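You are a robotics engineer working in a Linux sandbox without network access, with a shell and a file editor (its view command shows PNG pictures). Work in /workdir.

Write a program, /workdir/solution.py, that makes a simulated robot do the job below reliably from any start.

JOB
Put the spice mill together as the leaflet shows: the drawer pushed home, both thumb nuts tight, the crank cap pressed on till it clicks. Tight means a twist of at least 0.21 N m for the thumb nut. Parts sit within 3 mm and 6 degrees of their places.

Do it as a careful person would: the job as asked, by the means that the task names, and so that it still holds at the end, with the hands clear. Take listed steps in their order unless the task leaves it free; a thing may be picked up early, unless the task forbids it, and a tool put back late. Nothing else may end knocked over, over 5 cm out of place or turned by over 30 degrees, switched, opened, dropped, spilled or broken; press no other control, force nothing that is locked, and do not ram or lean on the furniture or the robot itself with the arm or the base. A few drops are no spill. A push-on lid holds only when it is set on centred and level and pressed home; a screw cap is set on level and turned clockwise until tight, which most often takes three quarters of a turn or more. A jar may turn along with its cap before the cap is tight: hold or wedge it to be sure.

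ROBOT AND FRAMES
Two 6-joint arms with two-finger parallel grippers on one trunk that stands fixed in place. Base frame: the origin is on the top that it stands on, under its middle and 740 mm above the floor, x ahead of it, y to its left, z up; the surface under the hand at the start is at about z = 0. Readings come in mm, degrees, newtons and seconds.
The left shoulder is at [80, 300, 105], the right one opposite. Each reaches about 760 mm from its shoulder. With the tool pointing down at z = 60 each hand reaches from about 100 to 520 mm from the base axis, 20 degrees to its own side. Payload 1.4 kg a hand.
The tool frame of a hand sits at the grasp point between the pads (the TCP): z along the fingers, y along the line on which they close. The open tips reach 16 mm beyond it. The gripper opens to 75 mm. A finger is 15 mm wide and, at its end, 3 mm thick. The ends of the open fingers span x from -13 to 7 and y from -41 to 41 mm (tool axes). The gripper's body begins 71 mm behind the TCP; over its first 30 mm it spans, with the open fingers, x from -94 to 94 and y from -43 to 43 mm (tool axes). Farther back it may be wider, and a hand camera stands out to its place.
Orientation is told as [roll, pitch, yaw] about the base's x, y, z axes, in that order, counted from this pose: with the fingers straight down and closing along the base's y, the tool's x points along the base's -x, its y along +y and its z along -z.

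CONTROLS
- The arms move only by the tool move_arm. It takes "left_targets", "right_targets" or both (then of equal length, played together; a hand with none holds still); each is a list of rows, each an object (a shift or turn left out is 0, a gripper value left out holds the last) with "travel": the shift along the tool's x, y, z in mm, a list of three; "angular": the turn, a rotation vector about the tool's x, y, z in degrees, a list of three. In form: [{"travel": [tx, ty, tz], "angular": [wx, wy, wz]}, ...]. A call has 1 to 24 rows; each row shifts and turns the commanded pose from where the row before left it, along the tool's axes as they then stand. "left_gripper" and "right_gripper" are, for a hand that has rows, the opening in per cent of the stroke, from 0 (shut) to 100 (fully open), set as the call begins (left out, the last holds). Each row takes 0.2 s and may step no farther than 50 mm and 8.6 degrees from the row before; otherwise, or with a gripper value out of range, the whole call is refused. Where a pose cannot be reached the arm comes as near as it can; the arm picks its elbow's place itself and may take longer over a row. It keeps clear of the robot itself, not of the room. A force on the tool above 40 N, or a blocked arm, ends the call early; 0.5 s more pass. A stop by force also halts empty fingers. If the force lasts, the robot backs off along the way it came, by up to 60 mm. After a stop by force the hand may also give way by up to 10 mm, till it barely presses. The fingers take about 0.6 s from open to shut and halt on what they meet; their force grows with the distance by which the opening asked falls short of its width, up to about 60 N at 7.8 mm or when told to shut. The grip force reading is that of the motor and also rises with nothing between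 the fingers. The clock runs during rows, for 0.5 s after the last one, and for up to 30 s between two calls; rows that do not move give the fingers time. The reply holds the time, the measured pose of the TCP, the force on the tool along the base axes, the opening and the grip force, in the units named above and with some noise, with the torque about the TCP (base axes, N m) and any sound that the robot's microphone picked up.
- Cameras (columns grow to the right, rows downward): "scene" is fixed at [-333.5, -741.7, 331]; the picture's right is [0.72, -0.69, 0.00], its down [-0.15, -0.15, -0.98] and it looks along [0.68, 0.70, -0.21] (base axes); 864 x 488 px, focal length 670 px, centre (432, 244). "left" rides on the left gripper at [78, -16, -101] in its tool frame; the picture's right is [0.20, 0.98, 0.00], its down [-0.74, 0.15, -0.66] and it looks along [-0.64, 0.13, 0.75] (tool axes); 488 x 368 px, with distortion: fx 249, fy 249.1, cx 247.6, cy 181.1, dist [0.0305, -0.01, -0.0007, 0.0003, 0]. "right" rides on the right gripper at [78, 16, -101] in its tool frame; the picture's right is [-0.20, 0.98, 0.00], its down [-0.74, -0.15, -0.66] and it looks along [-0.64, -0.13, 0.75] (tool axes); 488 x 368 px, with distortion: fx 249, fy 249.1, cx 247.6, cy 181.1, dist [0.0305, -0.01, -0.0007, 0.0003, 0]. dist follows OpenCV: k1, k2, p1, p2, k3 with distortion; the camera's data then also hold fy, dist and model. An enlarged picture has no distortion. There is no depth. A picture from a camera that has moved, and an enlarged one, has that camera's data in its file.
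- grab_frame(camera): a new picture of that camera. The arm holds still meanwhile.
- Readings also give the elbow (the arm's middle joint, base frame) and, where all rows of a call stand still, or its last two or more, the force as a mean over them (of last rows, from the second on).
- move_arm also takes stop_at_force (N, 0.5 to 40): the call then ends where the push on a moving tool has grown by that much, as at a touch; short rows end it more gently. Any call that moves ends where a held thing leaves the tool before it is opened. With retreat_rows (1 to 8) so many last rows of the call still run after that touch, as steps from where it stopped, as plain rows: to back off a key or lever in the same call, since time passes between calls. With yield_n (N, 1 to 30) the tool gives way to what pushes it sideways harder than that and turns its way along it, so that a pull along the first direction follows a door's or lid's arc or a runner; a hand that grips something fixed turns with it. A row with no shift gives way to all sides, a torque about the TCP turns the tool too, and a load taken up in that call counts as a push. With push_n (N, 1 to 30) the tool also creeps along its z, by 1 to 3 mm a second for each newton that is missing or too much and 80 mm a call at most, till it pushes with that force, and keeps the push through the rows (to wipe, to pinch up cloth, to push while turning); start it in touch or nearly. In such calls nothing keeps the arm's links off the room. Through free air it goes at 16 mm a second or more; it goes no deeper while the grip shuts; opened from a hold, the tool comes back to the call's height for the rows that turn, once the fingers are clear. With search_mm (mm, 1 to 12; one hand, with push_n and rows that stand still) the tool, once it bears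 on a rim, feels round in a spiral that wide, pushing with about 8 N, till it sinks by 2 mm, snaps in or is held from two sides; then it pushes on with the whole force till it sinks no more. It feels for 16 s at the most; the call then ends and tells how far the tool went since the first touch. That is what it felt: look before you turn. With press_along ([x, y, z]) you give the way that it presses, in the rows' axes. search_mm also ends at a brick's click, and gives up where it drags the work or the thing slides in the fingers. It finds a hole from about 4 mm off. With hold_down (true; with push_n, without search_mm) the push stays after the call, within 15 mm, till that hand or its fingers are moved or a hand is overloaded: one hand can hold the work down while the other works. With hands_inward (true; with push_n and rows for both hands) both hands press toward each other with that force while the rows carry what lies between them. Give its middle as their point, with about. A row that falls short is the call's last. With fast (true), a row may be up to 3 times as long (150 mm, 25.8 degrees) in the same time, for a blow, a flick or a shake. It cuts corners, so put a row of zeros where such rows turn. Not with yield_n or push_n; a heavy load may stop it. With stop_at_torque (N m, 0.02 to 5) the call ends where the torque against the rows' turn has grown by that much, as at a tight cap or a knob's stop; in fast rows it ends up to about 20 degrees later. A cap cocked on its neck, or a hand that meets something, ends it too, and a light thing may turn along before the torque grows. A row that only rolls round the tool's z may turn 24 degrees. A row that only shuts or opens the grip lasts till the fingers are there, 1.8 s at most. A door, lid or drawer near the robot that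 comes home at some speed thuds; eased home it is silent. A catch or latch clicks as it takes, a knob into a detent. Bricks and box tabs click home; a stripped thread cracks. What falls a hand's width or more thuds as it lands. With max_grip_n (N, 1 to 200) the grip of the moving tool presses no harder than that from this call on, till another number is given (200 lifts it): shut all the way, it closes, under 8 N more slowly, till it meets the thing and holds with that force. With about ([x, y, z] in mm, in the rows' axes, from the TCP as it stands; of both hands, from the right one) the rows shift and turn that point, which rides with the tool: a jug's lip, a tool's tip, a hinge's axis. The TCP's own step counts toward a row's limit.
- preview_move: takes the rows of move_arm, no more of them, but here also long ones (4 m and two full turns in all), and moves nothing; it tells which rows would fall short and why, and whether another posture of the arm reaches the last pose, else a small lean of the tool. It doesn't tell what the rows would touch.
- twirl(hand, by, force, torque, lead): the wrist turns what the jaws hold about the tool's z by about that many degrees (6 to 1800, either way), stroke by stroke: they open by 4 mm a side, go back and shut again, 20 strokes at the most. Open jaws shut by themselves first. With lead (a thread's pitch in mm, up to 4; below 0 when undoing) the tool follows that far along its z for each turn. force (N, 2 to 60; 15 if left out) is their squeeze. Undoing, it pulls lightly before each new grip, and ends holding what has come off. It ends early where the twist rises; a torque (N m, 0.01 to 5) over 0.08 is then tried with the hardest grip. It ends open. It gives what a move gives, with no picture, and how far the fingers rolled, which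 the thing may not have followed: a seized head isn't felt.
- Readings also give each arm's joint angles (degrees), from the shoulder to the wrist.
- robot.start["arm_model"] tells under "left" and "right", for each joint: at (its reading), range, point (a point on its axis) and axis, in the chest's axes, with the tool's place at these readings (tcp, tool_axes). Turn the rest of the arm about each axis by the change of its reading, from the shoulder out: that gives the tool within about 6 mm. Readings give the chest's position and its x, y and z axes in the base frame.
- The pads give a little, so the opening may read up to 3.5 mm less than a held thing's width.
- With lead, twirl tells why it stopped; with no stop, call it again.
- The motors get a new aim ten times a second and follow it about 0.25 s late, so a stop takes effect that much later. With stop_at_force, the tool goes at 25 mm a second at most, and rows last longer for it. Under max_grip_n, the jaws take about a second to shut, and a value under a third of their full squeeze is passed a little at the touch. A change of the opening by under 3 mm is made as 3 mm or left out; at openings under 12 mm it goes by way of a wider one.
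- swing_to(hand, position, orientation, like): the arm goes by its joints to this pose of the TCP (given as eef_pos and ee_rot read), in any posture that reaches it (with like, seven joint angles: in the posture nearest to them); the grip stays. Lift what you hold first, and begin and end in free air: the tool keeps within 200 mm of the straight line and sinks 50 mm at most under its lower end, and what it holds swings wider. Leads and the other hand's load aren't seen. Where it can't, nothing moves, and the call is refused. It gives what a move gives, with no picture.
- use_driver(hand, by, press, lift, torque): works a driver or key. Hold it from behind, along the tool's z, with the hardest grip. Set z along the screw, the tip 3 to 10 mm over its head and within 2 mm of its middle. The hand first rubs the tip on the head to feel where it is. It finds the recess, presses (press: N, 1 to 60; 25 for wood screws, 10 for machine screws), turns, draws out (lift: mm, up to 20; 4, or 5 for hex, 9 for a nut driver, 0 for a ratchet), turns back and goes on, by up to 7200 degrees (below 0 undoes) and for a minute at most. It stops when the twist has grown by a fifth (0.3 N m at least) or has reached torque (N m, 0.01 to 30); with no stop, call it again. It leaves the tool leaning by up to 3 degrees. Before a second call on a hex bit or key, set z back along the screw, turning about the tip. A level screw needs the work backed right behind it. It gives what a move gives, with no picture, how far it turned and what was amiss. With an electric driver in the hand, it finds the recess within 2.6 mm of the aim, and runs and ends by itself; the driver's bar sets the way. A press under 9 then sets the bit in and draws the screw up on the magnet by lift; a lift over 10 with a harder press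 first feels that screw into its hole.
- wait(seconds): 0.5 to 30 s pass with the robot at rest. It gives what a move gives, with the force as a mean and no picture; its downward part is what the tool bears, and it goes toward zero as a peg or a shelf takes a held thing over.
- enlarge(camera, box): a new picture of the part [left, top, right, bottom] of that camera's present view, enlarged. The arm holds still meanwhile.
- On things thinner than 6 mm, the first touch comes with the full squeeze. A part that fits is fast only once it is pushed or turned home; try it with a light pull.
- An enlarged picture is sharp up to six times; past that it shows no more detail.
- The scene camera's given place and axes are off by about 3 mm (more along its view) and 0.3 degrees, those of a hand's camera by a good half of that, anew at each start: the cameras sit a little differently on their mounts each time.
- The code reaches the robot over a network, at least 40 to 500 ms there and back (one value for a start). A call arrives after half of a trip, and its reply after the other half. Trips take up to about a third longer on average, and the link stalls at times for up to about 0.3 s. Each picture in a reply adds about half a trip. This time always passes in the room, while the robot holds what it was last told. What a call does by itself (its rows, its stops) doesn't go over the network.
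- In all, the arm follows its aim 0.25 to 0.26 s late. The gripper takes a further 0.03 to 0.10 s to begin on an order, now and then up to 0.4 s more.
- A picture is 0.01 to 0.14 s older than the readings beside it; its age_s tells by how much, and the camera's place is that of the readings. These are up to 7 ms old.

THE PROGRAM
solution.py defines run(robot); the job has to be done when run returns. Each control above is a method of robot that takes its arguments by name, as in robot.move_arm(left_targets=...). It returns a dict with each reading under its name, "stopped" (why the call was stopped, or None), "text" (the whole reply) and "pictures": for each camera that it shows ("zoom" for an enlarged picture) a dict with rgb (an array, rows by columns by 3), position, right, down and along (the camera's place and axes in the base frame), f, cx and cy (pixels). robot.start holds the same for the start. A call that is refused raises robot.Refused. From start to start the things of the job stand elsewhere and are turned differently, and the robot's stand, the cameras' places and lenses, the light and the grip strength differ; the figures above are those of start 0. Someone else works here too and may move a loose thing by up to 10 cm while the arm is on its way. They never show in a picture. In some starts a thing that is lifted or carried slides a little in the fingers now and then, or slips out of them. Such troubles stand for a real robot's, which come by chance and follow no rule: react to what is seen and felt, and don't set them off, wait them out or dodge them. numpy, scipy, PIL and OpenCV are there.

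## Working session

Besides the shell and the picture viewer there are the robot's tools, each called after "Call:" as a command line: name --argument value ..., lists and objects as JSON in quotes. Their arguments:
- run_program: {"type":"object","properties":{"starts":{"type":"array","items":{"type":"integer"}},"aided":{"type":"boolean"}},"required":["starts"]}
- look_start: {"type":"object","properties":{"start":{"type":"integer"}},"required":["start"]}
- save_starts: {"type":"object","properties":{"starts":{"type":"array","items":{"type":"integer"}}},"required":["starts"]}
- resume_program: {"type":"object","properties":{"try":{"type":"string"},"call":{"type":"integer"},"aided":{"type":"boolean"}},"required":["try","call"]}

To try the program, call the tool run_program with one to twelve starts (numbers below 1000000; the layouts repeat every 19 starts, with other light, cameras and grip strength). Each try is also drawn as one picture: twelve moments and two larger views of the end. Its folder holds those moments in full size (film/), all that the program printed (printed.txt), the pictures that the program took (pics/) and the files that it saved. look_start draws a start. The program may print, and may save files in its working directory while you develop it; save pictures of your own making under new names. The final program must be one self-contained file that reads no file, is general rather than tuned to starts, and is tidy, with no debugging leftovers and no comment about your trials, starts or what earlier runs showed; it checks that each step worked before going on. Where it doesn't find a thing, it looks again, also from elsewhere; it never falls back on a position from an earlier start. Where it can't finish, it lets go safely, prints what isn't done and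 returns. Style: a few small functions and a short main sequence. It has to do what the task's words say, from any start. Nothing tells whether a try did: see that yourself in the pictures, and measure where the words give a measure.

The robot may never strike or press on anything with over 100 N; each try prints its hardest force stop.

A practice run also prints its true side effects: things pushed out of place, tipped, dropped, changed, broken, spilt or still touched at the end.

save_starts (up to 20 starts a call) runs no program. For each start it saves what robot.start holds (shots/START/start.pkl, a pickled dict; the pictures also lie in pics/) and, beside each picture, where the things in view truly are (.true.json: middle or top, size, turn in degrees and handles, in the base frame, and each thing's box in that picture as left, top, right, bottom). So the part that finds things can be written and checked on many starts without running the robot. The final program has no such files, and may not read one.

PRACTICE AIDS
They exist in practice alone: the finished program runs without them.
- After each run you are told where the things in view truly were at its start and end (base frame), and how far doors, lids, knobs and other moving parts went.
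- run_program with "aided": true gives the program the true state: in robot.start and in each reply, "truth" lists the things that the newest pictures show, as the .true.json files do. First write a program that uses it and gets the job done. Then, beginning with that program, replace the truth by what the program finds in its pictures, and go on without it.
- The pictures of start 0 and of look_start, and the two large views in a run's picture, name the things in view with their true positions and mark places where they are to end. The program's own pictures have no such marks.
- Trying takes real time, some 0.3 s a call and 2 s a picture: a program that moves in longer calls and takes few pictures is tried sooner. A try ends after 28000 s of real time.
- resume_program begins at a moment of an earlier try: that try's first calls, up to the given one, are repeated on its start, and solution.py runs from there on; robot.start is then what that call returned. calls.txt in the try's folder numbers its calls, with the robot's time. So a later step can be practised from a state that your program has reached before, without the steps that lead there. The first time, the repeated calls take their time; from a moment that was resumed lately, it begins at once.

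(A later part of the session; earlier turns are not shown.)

```bash
cd /workdir; cat src/65_survey.py src/70_plan.py
```

```text
# ---------------------------------------------------------------- finding the parts

# Ranges of log(red / green), log(blue / green) and log(green / that of the bright surroundings).
PAINTS = {"hopper": ((0.3, 1.1), (-1.8, -0.25), (-3, 1)), "drawer": ((0.1, 0.55), (-0.8, -0.1), (-3, -0.35)),
          "ring": ((0.5, 2), (-0.4, 0.3), (-3, 1)), "cap": ((0.5, 2), (-0.4, 0.3), (-3, 1)),
          "nut": ((-0.05, 0.45), (-3, -0.55), (-3, 2)), "bush": ((-0.05, 0.45), (-3, -0.55), (-3, 2)),
          "crank": ((-0.3, 0.6), (-0.8, 0.3), (-4, -0.55)), "pillar": ((-0.3, 0.15), (-0.25, 0.3), (-4, -0.7)),
          "burr": ((-0.3, 0.06), (-0.12, 0.3), (-2, 0)), "shaft": ((-0.25, 0.2), (-0.3, 0.3), (-1.4, 2)),
          "bridge": ((-0.25, 0.08), (-0.13, 0.3), (-0.7, 2)), "spacer": ((-0.2, 0.1), (-0.2, 0.2), (-0.75, 2))}
CREAM, OAK = ((-0.12, 0.08), (-0.21, 0.03), (-0.6, 0.5)), ((0.08, 0.3), (-0.5, -0.18), (-1, 0.5))
WORK_LOW, WORK_HIGH = np.array([115.0, -720.0]), np.array([545.0, 720.0])


class Survey:
    """A whole picture of the table, in which the boards and the parts are sought within reach of a spot."""

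    def __init__(self, cell, arm, spot, reach):
        self.cell, self.arm, self.view = cell, arm, arm.picture()
        view = self.view
        rays = view.rays(np.dstack(np.meshgrid(*map(np.arange, view.size))))
        self.points = view.eye + rays * ((BOARD_TOP - view.eye[Z]) / rays[..., Z:].clip(None, -0.01))
        self.near = ((self.points[..., :2] > WORK_LOW) & (self.points[..., :2] < WORK_HIGH)).all(-1) & (length(self.points - spot) < reach)
        self.free = np.uint8(view.rgb.any(-1))
        for body in [*view.blockers, *cell.occluders(*cell.boards)]:
            self.cover(body.pose, body.shape.pieces)
        red, green, blue = np.moveaxis(np.log(cv2.GaussianBlur(view.rgb, (0, 0), 0.8) + 3.0), -1, 0)
        self.tones = np.dstack([red - green, blue - green, green - np.percentile(np.r_[green[self.near * self.free > 0], 0], 80)])

    def cover(self, pose, pieces):
        """Leaves the pixels of these pieces out of the search."""
        for corners in pieces:
            outline = cv2.convexHull(np.int32(self.view.project(apply(pose, corners)).clip(-9999, 9999)))
            cv2.fillConvexPoly(self.free, outline, 0)
            cv2.polylines(self.free, [outline], True, 0, 4)

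    def painted(self, paint):
        low, high = np.transpose(paint)
        return np.float32(((self.tones > low) & (self.tones < high)).all(-1) * self.free)

    def find_board(self, board, spot):
        view, points = self.view, level_grid(BOARD_TOP, spot[:2] - 240, spot[:2] + 240, 4)
        evidence = cv2.remap(self.painted(CREAM) - self.painted(OAK), np.float32(view.project(points)), None, cv2.INTER_LINEAR)
        share = cv2.blur(evidence, (60, 72), borderType=cv2.BORDER_CONSTANT)
        poses = shift(*points[share >= share.max() - 0.003].mean(0)[:2]) @ turn(Z, np.arange(-12, 13, 2))
        slides = [slide(view, [Body(board.shape, pose)], 16) for pose in poses]
        best = np.argmax([score for score, _ in slides])
        body = Body(board.shape, slides[best][1] @ poses[best])
        fit = Fit([view], [body], body.middle, (6, 1), 5)
        note("board", share.max(), fit.score, views=[view], part=body, fit=fit)
        if share.max() > 0.5 and fit.score > 0.3:
            board.pose = set_level(view, fit.motion @ body.pose, BOARD_TOP)

    def candidates(self, part):
        """Points where there are corners or curves amid the part's colour."""
        busy = np.array([cv2.blur(edges * self.free, (19, 19)) for edges in self.view.edge_maps[:, MARGIN:-MARGIN, MARGIN:-MARGIN]])
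        promise = np.minimum(busy[:4], busy[4:]).max(0) * cv2.blur(self.painted(PAINTS[part.name]), (13, 13)) * self.near
        for _ in range(5):
            point = self.points.reshape(-1, 3)[promise.argmax()]
            if promise.max() > 0.008:
                yield point
            promise[length(self.points - point) < part.shape.size / 2 + 5] = 0

    def guesses(self, part, point):
        """A score and a pose near the point for each way that the part may lie."""
        view, shape, paint = self.view, part.shape, with_margin([self.painted(PAINTS[part.name])])
        reach, ray = min(view.pixels(0.4 * shape.size + 8, point), MARGIN), point - view.eye
        for attitude in part.attitudes:
            middle = apply(attitude, shape.core).mean(0)
            pose = shift(*point + ray / ray[Z] * (middle[Z] - apply(attitude, shape.points)[:, Z].min() - 2) - middle) @ attitude
            pixels, across = view.lines(shape, pose, shape.outline(apply(inverse(pose), view.eye), 170))
            apart = np.unique((pixels / 2.5).round() @ (1, 9999), return_index=True)[1]
            scores = view.match(pixels[apart], across[apart], reach) * (0.4 + 0.6 * sweep(paint, 0, view.project(apply(pose, shape.core)), reach))
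            yield (scores.max() - 0.15) * len(apart) ** 0.5, view.best_turn(scores, pixels.mean(0)) @ pose

    def matches(self, part):
        """For the likeliest places, the score of the part's best fit, the close-up and the poses that fit it."""
        cell, shape = self.cell, part.shape
        options = [sorted(self.guesses(part, point), key=lambda guess: -guess[0])[:10] for point in self.candidates(part)]
        options, tried = sorted(options, key=lambda guesses: -guesses[0][0]), []
        for guesses in options:
            poses = [grounded(cell, shape, pose, self.view.eye) for _, pose in guesses]
            middle = apply(poses[0], shape.middle)
            if guesses[0][0] < max(2.2, 0.8 * options[0][0][0]) or any(length(middle - old) < 12 for old in tried):
                continue
            tried.append(middle)
            close = self.arm.picture(middle, 0.5 * shape.size + 8)
            poses = [grounded(cell, shape, plumb(shape, poses[0]), close.eye), *poses]
            poses = [fitted(cell, [close], part, pose, (4, 12), 3) for pose in poses if length(apply(pose, shape.middle) - middle) < 0.4 * shape.size]
            scores = np.array([support(cell, close, part, pose) for pose in poses])
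            pose = poses[scores.argmax()]
            note("match", part.name, guesses[0][0], scores.max(), scores.argmax(), close.sees(apply(pose, shape.core)).mean(), sunk(self.cell, shape, pose), apply(pose, shape.middle), angle_between(pose[:3, Z], UP), views=[close], part=part, pose=pose)
            if scores.max() > 0.3 and close.sees(apply(pose, shape.core)).mean() > 0.7:
                yield scores.max(), close, [poses[k] for k in np.argsort(-scores)[:6]]

    def find_parts(self, parts):
        """Gives each part that has a match its pose, and lists the parts with their close-ups and poses."""
        for part in sorted(parts, key=lambda part: list(PAINTS).index(part.name)):
            for board in self.cell.boards:
                if part.shape is SPACER and board.pose is not None:  # sockets and rests look much like the spacer
                    self.cover(board.pose, board.shape.pieces[1:])
            _, close, poses = max(self.matches(part), key=lambda match: match[0], default=[None] * 3)
            if close:
                part.pose = poses[0]
                self.cover(part.pose, part.shape.pieces)
                yield part, close, poses


def fitted(cell, views, part, pose, spread, doubt):
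    """The pose at which a fit of the part ends that begins at this pose."""
    return Fit(views, [Body(part.shape, pose)], apply(pose, part.shape.middle), spread, doubt, cell.occluders(part)).motion @ pose


def support(cell, view, part, pose):
    """How well the picture bears out the part, and the quarter of it that matches least."""
    shape = part.shape
    index = view.edges(shape, pose, cell.occluders(part))
    if len(index) < 20:
        return 0.0
    pixels, across = view.lines(shape, pose, index)
    targets, strength = view.snap(pixels, across, 2)
    scores = strength * np.exp(-0.5 * (length(targets - pixels) / 1.5) ** 2)
    return np.sqrt(scores.mean() * min(chunk.mean() for axis in pixels.T for chunk in np.array_split(scores[axis.argsort()], 4)))


def backing(cell, views, part, pose):
    """The mean support in those views that show the part."""
    return np.mean([score for view in views if (score := support(cell, view, part, pose))] or 0)


def sunk(cell, shape, pose):
    """How deep the shape lies in the table, a board or the rests on it."""
    points = apply(pose, shape.points)
    return (cell.ground(points) - points[:, Z]).max()


def grounded(cell, shape, pose, eye):
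    """The pose, moved along the line of sight till the shape rests on the ground."""
    ray = apply(pose, shape.middle) - eye
    return shift(*ray / ray[Z] * sunk(cell, shape, pose)) @ pose


def crossing(cell, part, pose, views, lean):
    """Fits the part where the lines of sight of two views cross. Gives the score, the pose and the lines' gap."""
    first_eye, views = views[0].eye, [copy(view) for view in views]
    for reach in (14, 2):
        middle, spots = apply(pose, part.shape.middle), []
        for view in views:
            slid = slide(view, [Body(part.shape, pose)], view.pixels(reach, middle), cell.occluders(part))[1] @ pose
            spots.append(apply(fitted(cell, [view], part, slid, (1, 0.01), 0.7), part.shape.middle))
        rays = spots - np.array([view.eye for view in views])
        spots += rays * np.linalg.lstsq(rays.T * (1, -1), spots[1] - spots[0], rcond=None)[0][:, None]
        for view, spot in zip(views, spots):
            view.pose = shift(*spots.mean(0) - spot) @ view.pose
        pose = fitted(cell, views, part, shift(*spots.mean(0) - middle) @ pose, (3, 3, 3, lean, lean, 10), 2)
    return min(support(cell, view, part, pose) for view in views), pose, 2 * length(views[0].eye - first_eye)


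def plumb(shape, pose):
    """The pose, turned about the shape's middle till its axis is upright or upside down."""
    return swing(pose[:3, Z], UP * np.sign(pose[Z, Z]), apply(pose, shape.middle)) @ pose


def confirm(cell, arm, part, first, poses):
    """Looks at a match from another side. Gives the part's pose, resting on the ground, if it is there."""
    way = unit(first.eye - part.middle)
    try:
        cell.look_from(arm, part.middle, (200, 420), lambda ways: np.minimum(angle_between(ways, way) / 50, 1) + ways[:, Z], subject=part)
    except Trouble:
        return None
    return weigh(cell, part, [first, arm.picture(part.middle, 0.5 * part.shape.size + 16)], poses)


def weigh(cell, part, views, poses):
    """The pose, resting on the ground, that two views bear out best; None if they do not agree on one."""
    shape = part.shape
    poses = [pose for k, pose in enumerate(poses) if all(
        length(untwist(inverse(old) @ pose)[3:5 + (len(part.spins) < 3)]) > 6 for old in poses[:k])]
    fits = [crossing(cell, part, plumb(shape, poses[0]), views, 0.01), *(crossing(cell, part, pose, views, 10) for pose in poses)]
    score, pose, gap = max(fits, key=lambda fit: fit[0] + 0.04 * (fit is fits[0]) - abs(sunk(cell, shape, fit[1])) / 100)
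    note("confirm", part.name, len(poses), score, gap, sunk(cell, shape, pose), apply(pose, shape.middle), angle_between(pose[:3, Z], UP), views=views, part=part, pose=pose)
    if abs(pose[Z, Z]) > np.cos(np.radians(4)):
        pose = plumb(shape, pose)
    depth = sunk(cell, shape, pose)
    if score > 0.3 and gap < 7 and -12 < depth < 7:
        return shift(z=depth * (depth > -5)) @ pose


def search(cell, parts, spot, board=None):
    """Looks round a spot, from one place after another, till it has found the parts and the board."""
    points = level_grid(BOARD_TOP, WORK_LOW + 60, WORK_HIGH - 60, 20).reshape(-1, 3)
    interest, ways = np.exp(-length(points - spot) / 150), [-UP]
    for look in range(12):
        target = points[interest.argmax()]
        interest[length(points - target) < 30] *= 0.5
        target = target.clip((260, -600, 0), (480, 600, 99))
        try:
            arm = cell.overlook(target, lambda way: way[:, Z] + np.min([angle_between(way, old) for old in ways], 0).clip(0, 25) / 80)
        except Trouble:
            continue
        survey = Survey(cell, arm, spot, 290 + 20 * look)
        pixels = survey.view.project(points)
        interest[survey.view.sees(points, cell.occluders(*cell.boards)) & survey.view.holds(pixels, 40)] *= 0.3
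        ways.append(unit(survey.view.eye - target))
        note("look", look, target, ways[-1] * 10)
        if board and board.pose is None:
            survey.find_board(board, spot)
            if board.pose is None:
                continue
        for part, close, poses in list(survey.find_parts(part for part in parts if part.pose is None)):
            part.pose = confirm(cell, arm, part, close, poses)
        if all(part.pose is not None for part in parts):
            return
    raise Trouble("not to be found: " + ", ".join(part.name for part in parts if part.pose is None))


def survey_table(cell):
    """Finds the boards on either side of the mill and the parts that go with them."""
    for board, parts, side in zip(cell.boards, (cell.parts[:5], cell.parts[5:]), (1, -1)):
        for part in parts:
            part.whereabouts = apply(cell.mill.pose, (-30, 300 * side, BOARD_TOP))
        with suppress(Trouble):  # what is missing is sought again when its turn comes
            search(cell, parts, parts[0].whereabouts, board)
    cell.unseen.pose = None


# ---------------------------------------------------------------- planning

BACK, LIFT, HOVER = shift(z=-45), shift(z=[22, 45]), 18.0
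Grips = namedtuple("Grips", "arm grasps widths ratings")
Pick = namedtuple("Pick", "rating arm tool grasp width")


def rate(arm, stations, bodies, spare=0.0):
    """How comfortably the arm takes each candidate through the stations (tool poses, gaps); -inf if not."""
    room, margin = np.full((2, len(stations[0][0])), 99.0)
    for tools, _ in stations:
        margin = np.minimum(margin, leeway(arm.solve(tools)) - 2)
    for tools, gaps in stations:
        alive = np.minimum(room, margin) > spare
        room[alive] = np.minimum(room[alive], clearance(arm, arm.solve(tools[alive]), gaps[alive], bodies, enough=4))
    stretch = length(stations[0][0][:, :3, 3] - arm.foot[:3, 3]) / 150
    ratings = 3 * np.sqrt(abs(room - spare)) + margin.clip(0, 15) / 5 - stretch
    return np.where(np.minimum(room, margin) > spare, ratings, -np.inf)


def opened(widths, slack):
    return np.minimum(widths + slack, STROKE)


def all_grips(cell, part):
    """Every grasp of the part for each arm; after a mishap, other ones are favoured."""
    ratings = part.merits + RANDOM.normal(0, min(part.mishaps, 2), len(part.merits))
    return [Grips(arm, part.grasps, part.widths, ratings) for arm in cell.arms]


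def one_grip(arm, grasp, width):
    return Grips(arm, grasp[None], np.array([width]), np.zeros(1))


def rerated(grips, ratings):
    """Those of the grips that are any good with these ratings added."""
    good = np.isfinite(grips.ratings + ratings)
    return Grips(grips.arm, grips.grasps[good], grips.widths[good], (grips.ratings + ratings)[good])


def rate_picks(cell, part, grips, carry=LIFT, giver=()):
    """The rating and the best tool pose of each grasp, for taking the part through the motions of carry.

    giver holds the bodies of the other arm if that is holding the part out.
    """
    arm, turns = grips.arm, part.spins
    if part.name in REVERSIBLE and not part.placed and part.pose[Z, Z] < 0.9:
        turns = combine([np.eye(4), twist((0, 0, 0, 180, 0, 0), part.shape.middle)], turns)
    tools, widths = combine(part.pose, turns, grips.grasps), np.tile(grips.widths, len(turns))
    gaps = opened(widths, part.slack)
    stations = [(tools, gaps + 2), (tools, widths + 4), (tools @ shift(z=-20), gaps + 4), (tools @ BACK, gaps + 10)]
    ratings = rate(arm, stations, [*giver, *cell.when_alone(arm)])
    good = np.isfinite(ratings)
    carried = rate(arm, [(motion @ tools[good], widths[good] + 6) for motion in carry], cell.when_alone(arm, part))
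    eyes = (tools[good] @ shift(z=-15) @ arm.mount)[:, :3, 3]
    hidden = np.any([body.hides(part.middle, eyes, 3) for body in cell.occluders(part)], 0)
    ratings[good] = np.minimum(ratings[good], carried) - 4 * hidden
    ratings, tools = ratings.reshape(len(turns), len(grips.grasps)), tools.reshape(len(turns), len(grips.grasps), 4, 4)
    return ratings.max(0), tools[ratings.argmax(0), np.arange(len(grips.grasps))]


def best_pick(cell, part, choices, carry=LIFT, giver=()):
    """The best way to take the part with one of these sets of grips; None if there is none."""
    picks = [Pick(rating + merit, grips.arm, tool, grasp, width) for grips in choices
             for rating, tool, grasp, width, merit in zip(*rate_picks(cell, part, grips, carry, giver), *grips[1:])]
    return max((pick for pick in picks if np.isfinite(pick.rating)), key=lambda pick: pick.rating, default=None)


def on_way(cell, part, distance):
    """The pose of the part so far before its seat."""
    return cell.mill.pose @ part.seat @ shift(*np.multiply.outer(part.way, distance))


def way_in(cell, part, drop):
    """Poses of the part from where its approach begins to where it is let go."""
    first = part.gates[0][0] + HOVER
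    return on_way(cell, part, np.linspace(first, drop, int((first - drop) / 30) + 2))


def rate_placings(cell, part, grips, spare=0.0):
    """The rating of each grasp for putting the part on, with the best spin of the part and the best drop."""
    widths, ratings = np.tile(grips.widths, len(part.spins)), []
    for drop in part.stops:
        way = [combine(pose, part.spins, grips.grasps) for pose in way_in(cell, part, drop)]
        stations = [(way[-1], opened(widths, 10)), *((tools, widths) for tools in way), (way[-1] @ BACK, opened(widths, 10))]
        ratings.append(rate(grips.arm, stations, cell.when_alone(grips.arm, part), spare) - drop / 8)
    ratings = np.reshape(ratings, (len(part.stops) * len(part.spins), len(grips.grasps)))
    drop, spin = np.divmod(ratings.argmax(0), len(part.spins))
    return ratings.max(0), part.spins[spin], part.stops[drop]


def placeable(cell, part, choices):
    return [rerated(grips, rate_placings(cell, part, grips)[0]) for grips in choices]


def resting_poses(cell, part):
    """Poses in which the part would lie still on a free and level spot."""
    low, high = np.add.outer((-390, 390), cell.mill.pose[Y, 3])
    draws = np.random.default_rng(part.mishaps).uniform((190, low, 0), (450, high, 360), (400, 3))
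    cloud, things = part.shape.cloud(6), cell.things(part)
    for k, (x, y, yaw) in enumerate(draws):
        pose = shift(x, y) @ turn(Z, yaw) @ turn(Y, part.rests[k % len(part.rests)]) @ shift(*-part.shape.middle)
        points = apply(pose, cloud)
        heights = cell.ground(points + 12 * unit((points - (x, y, 0)) * (1, 1, 0)))
        rise = heights[0] - points[:, Z].min()
        if np.ptp(heights) == 0 and all(body.distance(points + (rise + 7) * UP).min() > (6 if body in cell.boards else 20) for body in things):
            yield shift(z=rise) @ pose


def stopovers(cell, part, holds, wishes):
    """Pairs of picks: one of the holds that sets the part down, and one of the wishes that takes it up again."""
    for part.pose in resting_poses(cell, part):
        give = best_pick(cell, part, holds)
        yield give, give and best_pick(cell, part, wishes)


def handovers(cell, part, holds, wishes):
    """Pairs of picks: one of the holds that offers the part in the air, and one of the other arm's wishes."""
    draws = RANDOM.uniform((220, -150, 180, 0, 20, 0), (420, 150, 340, 360, 120, 360), (4000, 6)).T
    for tool in shift(*draws[:3]) @ turn(Z, draws[3]) @ turn(Y, draws[4]) @ DOWN @ turn(Z, draws[5]):
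        for (arm, grasps, widths, ratings), wished in product(holds, wishes):
            joints = arm.solve(tool)
            if arm is not wished.arm and len(grasps) and len(wished.grasps) and leeway(joints) > 8:
                k, bodies = RANDOM.integers(len(grasps)), cell.when_alone(arm, part)
                part.pose = tool @ inverse(grasps[k])
                if clearance(arm, joints[None], STROKE, bodies, apply(inverse(grasps[k]), part.shape.cloud(6)), 30)[0] > 25:
                    yield (Pick(ratings[k], arm, tool, grasps[k], widths[k]),
                           best_pick(cell, part, [wished], [np.eye(4)], arm.bodies(joints, widths[k] + 4)))


def best_relay(cell, part, relays, holds, wishes):
    """The best of the first pairs of picks that the relays give; None if there are none."""
    start = part.pose
    pairs = list(islice((pair for pair in relays(cell, part, holds, wishes) if all(pair)), 8))
    part.pose = start
    return max(pairs, key=lambda pair: pair[0].rating + pair[1].rating, default=None)


def plan_pick(cell, part):
    """A pick that lets the part be put on, or else one from which a better grasp can be got."""
    wishes = None
    for part.slack in SLACKS:
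        holds = [rerated(grips, rate_picks(cell, part, grips)[0]) for grips in all_grips(cell, part)]
        if pick := best_pick(cell, part, placeable(cell, part, holds)):
            return pick
        wishes = wishes or placeable(cell, part, all_grips(cell, part))
        for relays in (stopovers, handovers) if any(len(grips.grasps) for grips in holds) else ():
            if pair := best_relay(cell, part, relays, holds, wishes):
                return best_pick(cell, part, [one_grip(pair[0].arm, pair[0].grasp, pair[0].width)])
    raise Trouble(f"there is no way to get the {part.name} into a grasp that puts it on")
```

```bash
cd /workdir; cat src/80_handle.py src/82_place.py
```

```text
# ---------------------------------------------------------------- handling

def locate(cell, views, part, spread, tries):
    """Fits the part in the views. Gives its pose and how well they back that.

    Each try is a motion of the part and how far from there it is sought; later ones count only if clearly better.
    """
    fits, others = [], cell.occluders(part)
    for motion, reach in tries:
        start = Body(part.shape, motion @ part.pose)
        slid = slide(views[0], [start], views[0].pixels(reach, start.middle), others)[1]
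        pose = fitted(cell, views, part, shift(*apply(slid, start.middle) - start.middle) @ start.pose, spread, 2 * len(views) - 0.5)
        fits.append((pose, backing(cell, views, part, pose) - 0.07 * bool(fits)))
        if fits[-1][1] > 0.47:
            break
    pose, score = max(fits, key=lambda fit: fit[1])
    note("fit", part.name, len(fits), [100 * support(cell, v, part, pose) for v in views], untwist(shift(*-part.middle) @ pose @ inverse(part.pose) @ shift(*part.middle)), views=views, part=part, pose=pose, others=others)
    return pose, score


def sight(cell, arm, part, spread, tries):
    return locate(cell, [arm.picture(part.middle, 0.5 * part.shape.size + tries[0][1] + 7)], part, spread, tries)


def slips(arm, step):
    """Tries for a part that may have swung between the pads by some of these steps."""
    pads = apply(arm.tool, (0, 0, 8))
    return [(twist((0, 0, 0, *k * step * arm.tool[:3, Y]), pads), 10) for k in (0, -1, 1, -2, 2, -3, 3)]


def check_hold(cell, arm):
    """Measures how the part lies in the hand, also if it has slid between the pads. Tells whether it is seen."""
    pose, score = sight(cell, arm, arm.load, (1.5, 3), [(np.eye(4), 4), *slips(arm, 12)])
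    if score > 0.3:
        arm.load.pose, arm.in_hand = pose, inverse(arm.tool) @ pose
    return score > 0.3


def find_again(cell, arm, part, spread, doubt):
    """Measures the pose of a part that lies before the open fingers."""
    leans = [(twist((0, 0, 0, *lean, 0), part.middle), 8) for lean in ((5, 0), (0, 5), (-5, 0), (0, -5))]
    pose, score = sight(cell, arm, part, spread, [(np.eye(4), doubt), *leans])
    if score < (0.22 if part.mishaps > 1 else 0.3):
        raise Trouble(f"the {part.name} is not where it was")
    part.pose = pose


def close_in(cell, arm, part, tool, opening):
    """Brings the open fingers round the part, looking at it from just behind the grasp and from there."""
    grasp = inverse(part.pose) @ tool
    if not cell.holder(part):
        cell.park(arm.partner)
    if clearance(arm, np.tile(arm.joints, (4, 1)), np.linspace(arm.gap, opening, 4), cell.around(arm)).min() < 3:
        cell.park(arm)
    arm.grip(opening)
    cell.travel(arm, arm.solve(tool @ BACK))
    arm.line(tool @ shift(z=-35), free=True)
    find_again(cell, arm, part, (2.5, 1.5), 8)
    arm.line(*part.pose @ grasp @ shift(z=[-25, 0]), free=True)
    if not cell.holder(part):
        find_again(cell, arm, part, (1.5, 1), 2)
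    arm.reach(part.pose @ grasp)
    note("at grasp", untwist(inverse(part.pose @ grasp) @ arm.tool), inverse(grasp)[:3, 3])


def take(cell, part, pick):
    """Shuts the fingers on the part as planned, and gives the arm."""
    note("pick", part.name, pick.arm.name, pick.rating, pick.tool[:3, 2], pick.tool[2, 0])
    arm, part.pose = pick.arm, pick.tool @ inverse(pick.grasp)
    close_in(cell, arm, part, pick.tool, opened(pick.width, part.slack))
    arm.grip(pick.width - 10)
    note("gripped", arm.gap, pick.width, arm.reply[arm.name + "_finger_force"], untwist(inverse(part.pose @ pick.grasp) @ arm.tool))
    if abs(arm.gap + 1.5 - pick.width) > 4:
        raise Trouble(f"the {part.name} is not between the fingers")
    arm.load, arm.in_hand, arm.holding_gap = part, inverse(arm.tool) @ part.pose, arm.gap
    arm.in_hand[1, 3], part.slack = inverse(pick.grasp)[1, 3], SLACKS[0]
    return arm


def pick_up(cell, part):
    if part.pose is None:
        search(cell, [part], part.whereabouts)
    intrusion = 6 - cell.backdrop.distance(apply(part.pose, part.shape.points)).min()
    cell.backdrop.pose = shift(max(intrusion, 0)) @ cell.backdrop.pose
    arm = take(cell, part, plan_pick(cell, part))
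    arm.line(LIFT[-1] @ arm.tool)
    check_hold(cell, arm)
    return arm


def present_grip(arm, swing=0):
    """The grip that the arm has, or would have if the part swung by so many degrees between the pads."""
    return one_grip(arm, inverse(turn(Y, swing) @ arm.in_hand), arm.gap + 1.5)


def let_go(arm, room=11.0):
    arm.load = None
    arm.play([arm.joints] * 2, min(arm.gap + room, STROKE))
    arm.line(arm.tool @ BACK, step=15)


def put_down(cell, arm, wishes, swing=0):
    """Sets the held part down where one of the wished grips can take it. Tells whether there was such a place.

    With a swing, the part is let go leaning by that much, and tips onto its base.
    """
    part = arm.load
    if pair := best_relay(cell, part, stopovers, [present_grip(arm, swing)], wishes):
        give = pair[0]
        tool = shift(z=sunk(cell, part.shape, give.tool @ arm.in_hand)) @ give.tool
        note("put down", part.name, swing, (tool @ arm.in_hand)[:3, 3], (tool @ arm.in_hand)[:3, 2])
        cell.park(arm.partner)
        cell.travel(arm, arm.solve(LIFT[-1] @ tool))
        arm.line(shift(z=8) @ tool, free=True)
        arm.line(shift(z=-1.5) @ tool, step=3)
        part.pose = give.tool @ inverse(give.grasp)
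        part.whereabouts = np.r_[part.middle[:2], BOARD_TOP]
        let_go(arm, 15)
    return bool(pair)


def set_aside(cell, arm):
    """Sets the held part down anywhere. Tells whether there was a place."""
    return any(put_down(cell, arm, [present_grip(arm, swing)], swing) for swing in (0, -12, 12, -25, 25))


def hand_over(cell, arm, wishes):
    """Passes the held part to the other hand, into one of the wished grips. Tells whether there was a way to."""
    if pair := best_relay(cell, arm.load, handovers, [present_grip(arm)], wishes):
        give, pick = pair
        note("hand over", arm.load.name, give.tool[:3, 3], give.tool[:3, 2], pick.rating)
        cell.park(pick.arm)
        cell.travel(arm, arm.solve(give.tool))
        arm.reach(give.tool)
        check_hold(cell, arm)
        take(cell, arm.load, pick._replace(tool=arm.load.pose @ inverse(give.tool @ inverse(give.grasp)) @ pick.tool))
        let_go(arm, 15)
        check_hold(cell, pick.arm)
    return bool(pair)


def change_grasp(cell, arm):
    """Gets the held part, by way of the table or the other hand, nearer to a grasp that puts it on."""
    wishes = placeable(cell, arm.load, all_grips(cell, arm.load))
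    if not (put_down(cell, arm, wishes) or hand_over(cell, arm, wishes) or set_aside(cell, arm)):
        raise Trouble(f"there is no place to set the {arm.load.name} down")


# ---------------------------------------------------------------- putting parts on

def anchor(cell, views, target, in_doubt=None):
    """Sets each view right by the mill as it stands round the target, and brings the mill's pose up to date."""
    fixed = [body for body in cell.built if body is not in_doubt and body.shape not in (BUSH, SHAFT, CRANK)]
    others = cell.occluders(*fixed)
    slides = [slide(view, fixed, view.pixels(6, target), others) for view in views]
    note("slides", [s for s, _ in slides], *[apply(m, target) - target for _, m in slides])
    if max(score for score, _ in slides) < 0.25:
        raise Trouble("the mill is not where it was")
    slides = [slid if score > 0.2 else np.eye(4) for score, slid in slides]
    drift = shift(*np.mean([apply(slid, target) - target for slid in slides], 0)[:2])
    for view, slid in zip(views, slides):
        view.pose = drift @ inverse(slid) @ view.pose
    cell.move_mill(drift)
    fit = Fit(views, fixed, target, (1, 1, 0.01, 0.01, 0.01, 0.7), 1.5, others)
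    note("mill", fit.score, untwist(shift(*-target) @ fit.motion @ shift(*target)))
    cell.move_mill(fit.motion)
    for view in views:
        fit = Fit([view], fixed, target, (1.0, 0.2), 1.5, others)
        note("anchor", fit.score, untwist(shift(*-target) @ fit.motion @ shift(*target)))
        view.pose = inverse(fit.motion) @ view.pose
    return views


class Placing:
    """Takes the part that an arm holds over its guides to its seat, while the other arm watches."""

    def __init__(self, cell, arm):
        self.cell, self.arm, self.part, self.offset = cell, arm, arm.load, np.eye(4)
        self.lead = self.part.shape.high * (self.part.way < 0)
        rating, self.spin, self.stop = (column[0] for column in rate_placings(cell, self.part, present_grip(arm), -1.5))
        self.possible = np.isfinite(rating)
        note("place", rating, self.stop)

    def tool(self, distance, aside=(0, 0), yaw=0.0):
        pose = self.offset @ on_way(self.cell, self.part, distance) @ shift(*swing(UP, self.part.way)[:3, :2] @ aside)
        return pose @ turn(Z, yaw) @ self.spin @ inverse(self.arm.in_hand)

    @property
    def outset(self):
        """The tool's pose where the approach begins; for a level approach it is raised."""
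        return shift(z=20 - 20 * self.part.way[Z]) @ self.tool(self.part.gates[0][0] + HOVER)

    def nose(self, distance):
        """Where the leading end of the part belongs, so far before its seat."""
        return apply(on_way(self.cell, self.part, distance), self.lead)

    def miss(self, distance):
        there = self.offset @ on_way(self.cell, self.part, distance)
        return apply(inverse(there) @ self.part.pose, self.lead) - self.lead

    def watch(self, target, eye):
        """Brings the other hand's camera to where it sees the target from the side, across the view from the eye."""
        arm, across = self.arm, unit(eye - target)
        poses = way_in(self.cell, self.part, self.stop) @ self.spin
        tools = poses @ inverse(arm.in_hand)
        keep_off = [*(body for tool in [*tools, tools[-1] @ BACK] for body in arm.bodies(arm.solve(tool))[2:]),
                    *(Body(self.part.shape, pose) for pose in [*poses, *(poses[1:] + poses[:-1]) / 2])]
        self.cell.look_from(arm.partner, target, (150, 240),
                            lambda way: -abs(way @ across) - abs(way[:, Z] - 0.3), keep_off=keep_off)

    def measure(self, distance, guide, thorough):
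        """Finds out, from both hands, how the part lies in the hand and where its guide stands."""
        cell, arm, part, target = self.cell, self.arm, self.part, self.nose(distance)
        radius = max(62, 0.65 * part.shape.size)
        views = [hand.picture(target, radius) for hand in (arm, arm.partner)]
        if thorough or not views[0].sees(target + 3 * (np.eye(3) - 0.3), cell.occluders(guide, cell.mill)).any():
            self.watch(target, views[1].eye)
            views.append(arm.partner.picture(target, radius))
        in_view = inverse(views[0].pose) @ part.pose
        part.pose = anchor(cell, views, target)[0].pose @ in_view
        pose, score = locate(cell, views, part, (2, 2), [(np.eye(4), 2), *slips(arm, 6)[1:]])
        if score < 0.2:
            raise Trouble(f"the {part.name} is not seen in the hand")
        part.pose, arm.in_hand, self.offset = pose, inverse(arm.tool) @ pose, np.eye(4)
        if guide is not cell.mill:
            seated = on_way(cell, guide, 0) @ guide.slumps[0]
            fit = Fit(views, [Body(guide.shape, seated)], seated[:3, 3], (0.7, 1.5), 3, cell.occluders(guide))
            note("guide", guide.name, fit.score, untwist(inverse(seated) @ fit.motion @ seated))
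            guide.pose, self.offset = fit.motion @ seated, shift(*(apply(fit.motion, target) - target)[:2])
        note("miss", self.miss(distance), self.offset[:2, 3], untwist(inverse(on_way(cell, part, 0) @ self.spin) @ part.pose)[3:])

    def line_up(self, distance, guide, thorough):
        """Brings the part just before its guide; after a large correction it measures again."""
        for _ in range(3):
            planned = self.tool(distance + 6)
            self.arm.line(planned)
            self.measure(distance, guide, thorough)
            if length(untwist(inverse(planned) @ self.tool(distance + 6))[3:]) < 4:
                break
        for tolerance in (0.7, 0.7, 0.9, 1.2, 1.5):
            self.arm.line(self.tool(distance + 2.5), free=True)
            if length(np.cross(self.miss(distance), self.part.way)) < tolerance:
                break
        note("lined", self.miss(distance))

    def thread(self, distance, guide):
        """Passes the part over a guide: it lines up, if the guide is named, and hops about till it sinks."""
        for hop in range(15):
            if self.miss(distance) @ self.part.way < -2.5:
                return
            if guide and hop % 5 == 0:
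                self.line_up(distance, guide, hop > 0)
            aside = 0.9 * np.sqrt(hop % 5 + hop // 5 * (hop % 5 > 0)) * np.array([np.cos(2.4 * hop), np.sin(2.4 * hop)])
            aside -= (hop % 5 > 0) * 1.3 * self.arm.tool[:2, Z] * self.part.way[Z]
            deep, yaw = max(distance - 6 - min(hop, 2), -2), (0, 0, 1, -1, 0)[hop % 5] * (len(self.part.spins) < 3)
            wiggle = [self.tool(deep, 2.2 * np.sin((2 * t + hop, 3 * t)), 4 * np.sin(t))
                      for t in np.arange(0, 6.3, 0.35) if hop > 1 and not guide]
            self.arm.line(self.tool(distance + 2.5, aside, yaw), self.tool(deep, aside, yaw), *wiggle, step=2.5 if guide else 6)
            note("hop", hop, distance, self.miss(distance), self.arm.reply[self.arm.name + "_force"])
        raise Trouble(f"the {self.part.name} does not go on")

    def hover(self):
        """Carries the part to where its approach begins."""
        self.cell.park(self.arm.partner)
        self.cell.travel(self.arm, self.arm.solve(self.outset))
        check_hold(self.cell, self.arm)

    def insert(self):
        """Passes the part over its guides and lets it go; after a mishap it draws the part off again."""
        cell, arm, part = self.cell, self.arm, self.part
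        self.watch(self.nose(max(distance for distance, name in part.gates if name)), (arm.tool @ arm.mount)[:3, 3])
        try:
            for distance, name in part.gates:
                self.thread(distance, name and (cell.mill if name == "mill" else cell.part(name)))
            arm.line(self.tool(self.stop), step=6, push=-0.8 * part.way)
            note("seated", self.miss(0), arm.reply[arm.name + "_force"])
            if length(np.cross(self.miss(0), part.way)) > 9 or self.miss(self.stop) @ part.way > 14 + 6 * part.mishaps:
                raise Trouble(f"the {part.name} has gone astray")
        except Trouble:
            if not arm.has_lost_load:
                arm.line(self.tool(part.gates[0][0] + 6), self.outset, step=6)
            raise
        let_go(arm)


def resting_place(cell, part, distance=0.0):
    """Where the part comes to rest when it has been put on, or so far before that."""
    return on_way(cell, part, part.stops[0] + distance) @ part.slumps[0]


def distance_to_go(cell, part):
    return (inverse(on_way(cell, part, 0) @ part.slumps[0]) @ part.pose)[:3, 3] @ part.way


def find_on_mill(cell, part, views, distances):
    """Seeks the part in the views at these distances before its resting place. Tells whether it is there."""
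    def likeness(pose):
        return sum(slide(view, [Body(part.shape, pose)], view.pixels(1, pose[:3, 3]), cell.occluders(part))[0] for view in views)

    poses = sorted(combine(on_way(cell, part, part.stops[0] + distances), part.slumps), key=likeness)[-3:]
    pose = max((fitted(cell, views, part, pose, (1.5, 1.5), 2) for pose in poses), key=lambda pose: backing(cell, views, part, pose))
    note("result", part.name, [100 * support(cell, view, part, pose) for view in views], untwist(inverse(resting_place(cell, part)) @ pose), views=views, part=part, pose=pose)
    if backing(cell, views, part, pose) > 0.35:
        part.pose, part.placed = pose, True
    return part.pose is pose


def check_seat(cell, part, distance):
    """Checks, from where the hands are, that the part is about so far before its resting place."""
    target = apply(resting_place(cell, part, distance), part.mark)
    views = anchor(cell, [arm.picture(target, 66) for arm in cell.arms], target, part)
    if not find_on_mill(cell, part, views, np.arange(max(distance - 9, -part.stops[0]), distance + 9, 1.5)):
        raise Trouble(f"the {part.name} is not seen in its place")


def put_on(cell, part):
    """Picks the part up, changes the grasp if need be, and puts it on the mill."""
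    for _ in range(3):
        if part.placed:
            return
        arm = cell.holder(part) or pick_up(cell, part)
        if (placing := Placing(cell, arm)).possible:
            placing.hover()
        if (placing := Placing(cell, arm)).possible:
            placing.insert()
            return check_seat(cell, part, placing.stop * (not part.way[Z]))
        change_grasp(cell, arm)
    raise Trouble(f"no grasp puts the {part.name} on")
```

```bash
cd /workdir; cat src/85_finish.py src/90_main.py; cat dev/t16.py; cat dev/build.py; cat /tmp/n.sh
```

```text
# ---------------------------------------------------------------- pushing, turning and pressing

TIGHT, NUT_GAP = 0.21, 44.0


def get_hold(cell, part, carry, merits=0.0):
    """Pinches a part that is on the mill, so that it can be taken through the motions of carry."""
    pick = best_pick(cell, part, [rerated(grips, merits) for grips in all_grips(cell, part)], carry)
    if not pick:
        raise Trouble(f"no hand can get at the {part.name}")
    return take(cell, part, pick)


def push_home(cell, part):
    """Takes hold of a part that has stopped short of its resting place, and brings it there."""
    for _ in range(4):
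        rest = resting_place(cell, part)
        if distance_to_go(cell, part) - part.stops[0] < (2.5 if part.way[Z] else 1.5):
            part.pose = on_way(cell, part, distance_to_go(cell, part)) if part.stops[0] else rest
            return
        carry = shift(*np.outer(apply(rest, part.shape.middle - 2.5 * part.way) - part.middle, (0.5, 1)))
        arm = get_hold(cell, part, carry)
        arm.line(*carry @ arm.tool, step=8)
        let_go(arm, 15)
        check_seat(cell, part, 0)
    raise Trouble(f"the {part.name} does not go home")


def widest_stroke(cell, arm, part):
    """The rating, the angle and the first grasp of the longest clockwise stroke that the arm can give a nut."""
    grasps = combine(part.spins, part.grasps)
    high, low = (on_way(cell, part, height) @ grasps for height in (part.stops[0], 0.5))
    gaps = np.full(len(grasps), NUT_GAP)
    clear = rate(arm, [(high, gaps), (low, gaps), (high @ BACK, gaps)], cell.when_alone(arm, part), 1.5) > -np.inf
    steps = np.cumprod([np.roll(clear.reshape(len(part.spins), -1), k, 0) for k in range(9)], 0).sum(0) - 1
    ratings = np.where(steps > 1, steps + part.merits, -np.inf).ravel()
    return ratings.max(), 15 * steps.flat[ratings.argmax()], grasps[ratings.argmax()], arm


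def tighten(cell, part):
    """Turns a nut clockwise, stroke by stroke, till it resists with the twist wanted."""
    rating, stroke, grasp, arm = max((widest_stroke(cell, arm, part) for arm in cell.arms), key=lambda option: option[0])
    note("stroke", arm.name, rating, stroke, grasp[:3, 2])
    if not np.isfinite(rating):
        raise Trouble("no hand can turn the nut")
    height = distance_to_go(cell, part)
    close_in(cell, arm, part, shift(z=max(2 - height, 0)) @ part.pose @ grasp, NUT_GAP)
    axis, twists = shift(*(part.pose - on_way(cell, part, 0))[:2, 3]) @ on_way(cell, part, 0), []
    for left in np.arange(height, -2.5, -stroke / 360):
        arc = arm.solve(axis @ shift(z=max(left, 2)) @ turn(Z, -np.arange(0, stroke + 1, 7.5)) @ grasp)
        for k, piece in enumerate(np.split(arc, range(3, len(arc), 2) if left < 0.5 else 1)):
            arm.play(piece if k else [arc[0], *piece], None if k else 18)
            twists.append(arm.reply[arm.name + "_ft_torque"][Z])
            note("twist", left, k, 100 * twists[-1], arm.gap, arm.reply[arm.name + "_force"], untwist(inverse(arm.links(piece[-1])[-1]) @ arm.tool))
            rise = np.array(twists) - min(np.median(twists[:12]), 0.15)
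            if left < 1.5 and (rise[-1] > TIGHT + 0.12 or (rise[-15:] > TIGHT + 0.04).sum() > 3):
                part.pose = on_way(cell, part, 0)
                return let_go(arm)
        part.pose = on_way(cell, part, max(left - stroke / 360, 0))
        arm.play([arc[-1], *arc[::-1]], NUT_GAP)
    raise Trouble("the nut does not get tight")


def look_round(cell, target, distances, radius, subject):
    """A view of the target from each hand, obliquely from above and across each other."""
    views = []
    for arm in cell.arms:
        cell.look_from(arm, target, distances, lambda way: -2 * abs(way[:, Z] - 0.55) - sum(
            abs(way @ unit(view.eye - target)) for view in views), subject=subject)
        views.append(arm.picture(target, radius))
    return views


def square_yaw(cell, shaft):
    """Measures how far the shaft's square is turned against the mill, from -45 to 45 degrees."""
    shaft.pose, others = on_way(cell, shaft, 0), cell.occluders(shaft)
    target, yaws, scores = apply(shaft.pose, SQUARE.middle), np.arange(-45, 45, 2.0), 0
    for view in look_round(cell, target, (130, 180), 20, shaft):
        pose = slide(view, [shaft], view.pixels(4, target), others)[1] @ shaft.pose
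        pose = Fit([view], [Body(SHAFT, pose)], target, (2, 0.3), 1, others).motion @ pose
        scores += np.array([slide(view, [Body(SQUARE, pose @ turn(Z, yaw))], 2, others)[0] for yaw in yaws])
        note("square", yaws[scores.argmax()], 100 * scores.max(), 100 * np.median(scores))
    return yaws[scores.argmax()]


def crank_yaw(cell, crank):
    """Measures how far the crank is turned against the mill."""
    seated = on_way(cell, crank, 0)
    views = anchor(cell, look_round(cell, apply(seated, CRANK.middle), (170, 240), 70, crank), seated[:3, 3])
    poses = combine(on_way(cell, crank, 0), turn(Z, np.arange(-24, 25, 4)), droop(4))
    fits = [Fit(views, [Body(CRANK, pose)], pose[:3, 3], (1, 3), 3, cell.occluders(crank)) for pose in poses]
    crank.pose = max(((fit.score, fit.motion @ pose) for fit, pose in zip(fits, poses)), key=lambda option: option[0])[1]
    note("crank", max(fit.score for fit in fits), untwist(inverse(on_way(cell, crank, 0)) @ crank.pose), views=views, part=crank, pose=crank.pose)
    return untwist(inverse(on_way(cell, crank, 0)) @ crank.pose)[-1]


def turn_square(cell, part, measure, tolerance):
    """Turns a part about the mill's axis till it measures square with the mill."""
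    for attempt in range(6):
        yaw = measure(cell, part)
        if abs(yaw) < tolerance + attempt / 3:
            return
        carry = cell.mill.pose @ turn(Z, np.linspace(0, -yaw, 5)[1:]) @ inverse(cell.mill.pose)
        arm = get_hold(cell, part, carry)
        arm.line(*carry @ arm.tool)
        let_go(arm, 15)
    raise Trouble(f"the {part.name} does not stay square with the mill")


def press_on(cell, part):
    """Presses the cap down, ever harder, till it clicks."""
    arm = get_hold(cell, part, shift(z=[-2]), -30 * part.grasps[:, Z, Z])
    joints, clicked = arm.solve(shift(z=-2) @ arm.tool), False
    for force in range(6, 37, 3):
        arm.play([joints] * 3, push=-force * UP)
        note("press", force, distance_to_go(cell, part), arm.reply[arm.name + "_force"], untwist(inverse(arm.links(joints)[-1]) @ arm.tool), arm.reply["text"].split("chest axes")[-1][60:])
        clicked = any(sound in arm.reply["text"] for sound in ("snap", "click"))
        if clicked:
            break
    arm.play([joints] * 3)
    let_go(arm, 15)
    if not clicked:
        check_seat(cell, part, 0)
        if distance_to_go(cell, part) > 1.3:
            raise Trouble("the cap did not click")
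    part.pose = on_way(cell, part, 0.7)


# ---------------------------------------------------------------- the job

def withdraw(cell, arm):
    """Brings a hand out into free air. It keeps a loose part that it still holds, and lets go of all else."""
    if arm.has_lost_load or arm.load and arm.load.placed:
        arm.load = None
    if not arm.load and clearance(arm, arm.joints[None].clip(*LIMITS.T), arm.gap, cell.things())[0] < 11:
        with suppress(Trouble):
            let_go(arm, 14 * (arm.gap > arm.opening + 2))


def review_mill(cell, part):
    """Views from both hands of the way to the part's seat. A mill that has been moved is found again."""
    farthest = part.gates[0][0]
    for _ in range(2):
        target = apply(on_way(cell, part, farthest / 3), part.mark)
        views = look_round(cell, target, (200, 300), 75 + farthest / 2, part)
        with suppress(Trouble):
            return anchor(cell, views, target, part)
        cell.move_mill(find_mill(cell) @ inverse(cell.mill.pose))
        cell.park(cell.arms[1])
    raise Trouble("the mill cannot be made out")


def recover(cell, part, may_be_lost):
    """After a mishap, frees the hands and looks where the mill and the part are now."""
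    part.mishaps += 1
    if part.pose is not None:
        part.whereabouts = np.r_[part.middle[:2], BOARD_TOP]
    for arm in cell.arms:
        withdraw(cell, arm)
    for arm in sorted(cell.arms, key=lambda arm: bool(arm.load)):
        cell.park(arm)
    if length(part.whereabouts - cell.mill.pose[:3, 3]) < 180:
        views = review_mill(cell, part)
        if not cell.holder(part) and find_on_mill(cell, part, views, np.arange(-part.stops[0], part.gates[0][0], 2)):
            return
    if (arm := cell.holder(part)) and not check_hold(cell, arm):
        set_aside(cell, arm)
    if may_be_lost and not cell.holder(part):
        part.pose, part.placed = None, False


def persist(cell, step, part):
    """Does one step of the job, and after a mishap takes stock and tries again."""
    for attempt in range(9):
        try:
            if attempt:
                recover(cell, part, step is fit_part)
            return step(cell, part)
        except (Trouble, ValueError) as trouble:
            print(f"{part.name}: {trouble}")
            note("TROUBLE", part.name, str(trouble), "" if isinstance(trouble, Trouble) else __import__("traceback").format_exc())
    raise Trouble(f"{step.__name__} failed for the {part.name}")


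def fit_part(cell, part):
    put_on(cell, part)
    push_home(cell, part)


def square_shaft(cell, shaft):
    turn_square(cell, shaft, square_yaw, 4)


def square_crank(cell, crank):
    turn_square(cell, crank, crank_yaw, 2)


def job_steps(cell):
    drawer, bush, shaft, *frame, nut, other_nut, spacer, ring, crank, cap = cell.parts
    return [*((fit_part, part) for part in (drawer, bush, shaft, *frame, nut, other_nut)),
            (tighten, nut), (tighten, other_nut), (tighten, nut), (fit_part, spacer), (fit_part, ring),
            (square_shaft, shaft), (fit_part, crank), (fit_part, cap), (press_on, cap), (square_crank, crank)]


def stand_down(cell):
    """Sets down what a hand still holds, and takes both hands clear."""
    for arm in cell.arms:
        with suppress(Trouble):
            withdraw(cell, arm)
            if arm.load:
                set_aside(cell, arm)
    for arm in cell.arms:
        with suppress(Trouble):
            cell.park(arm)


def run(robot):
    cell = Cell(robot)
    steps = job_steps(cell)
    try:
        for arm in cell.arms:
            rise(arm)
        prepare(cell)
        survey_table(cell)
        while steps:
            persist(cell, *steps[0])
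            steps.pop(0)
        print("The spice mill is put together.")
    except Trouble as trouble:
        print(f"Given up: {trouble}. Not done:", ", ".join(f"{step.__name__} ({part.name})" for step, part in steps))
    stand_down(cell)
def run(robot):
    import sys,traceback,pickle,json; sys.path.insert(0,'/workdir/dev')
    import h
    H=h.H(globals(),robot); O=json.load(open('/workdir/dev/opts.json')); O={**O,**O.get(str(H.S),{})}
    cell=None
    try:
        if 'state' in O: cell=H.load(O['state'])
        else:
            cell=Cell(H.robot); [rise(a) for a in cell.arms]; prepare(cell); H.save(cell,'prep'); survey_table(cell); H.save(cell,'s0'); H.compare(cell)
        H.cell=cell
        for k,(step,part) in enumerate(job_steps(cell)):
            if O.get('first',0)<=k<O.get('last',99) and not (step is tighten and O.get('skip')):
                persist(cell,step,part); H.note('TRUE',H.errors(cell,[part])); H.save(cell,f's{k+1}')
    except Exception: traceback.print_exc(file=sys.stdout,limit=-4)
    stand_down(cell)
    H.save(cell,'end'); print(H.errors(cell,[p for p in cell.parts if p.placed])); print('calls',H.robot.calls,'real',round(h.time.time()-H.t0))
import glob,sys,re
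src=''.join(open(f).read() for f in sorted(glob.glob('/workdir/src/*.py')))
open('/workdir/dev/lib.py','w').write(src)
if len(sys.argv)>1:
    if sys.argv[1]=='final':
        out=''.join(l for l in src.splitlines(True) if not re.match(r'\s+note\(',l))
    else: out=src+'\n\n'+open(sys.argv[1]).read()
    open('/workdir/solution.py','w').write(out); compile(out,'solution.py','exec')
print(src.count('\n'),'lines')
#!/bin/bash
# n.sh run from-pattern
sed -n "/${2:-saved s0}/,/${3:-saved end}/p" /workdir/runs/$1/notes.txt | grep -v -E '^[0-9]+ (slides|anchor|slid|mill|at grasp|look|match) ' | sed -E 's/ \[-?[0-9. -]+\] T / T /' | cut -c1-130
```

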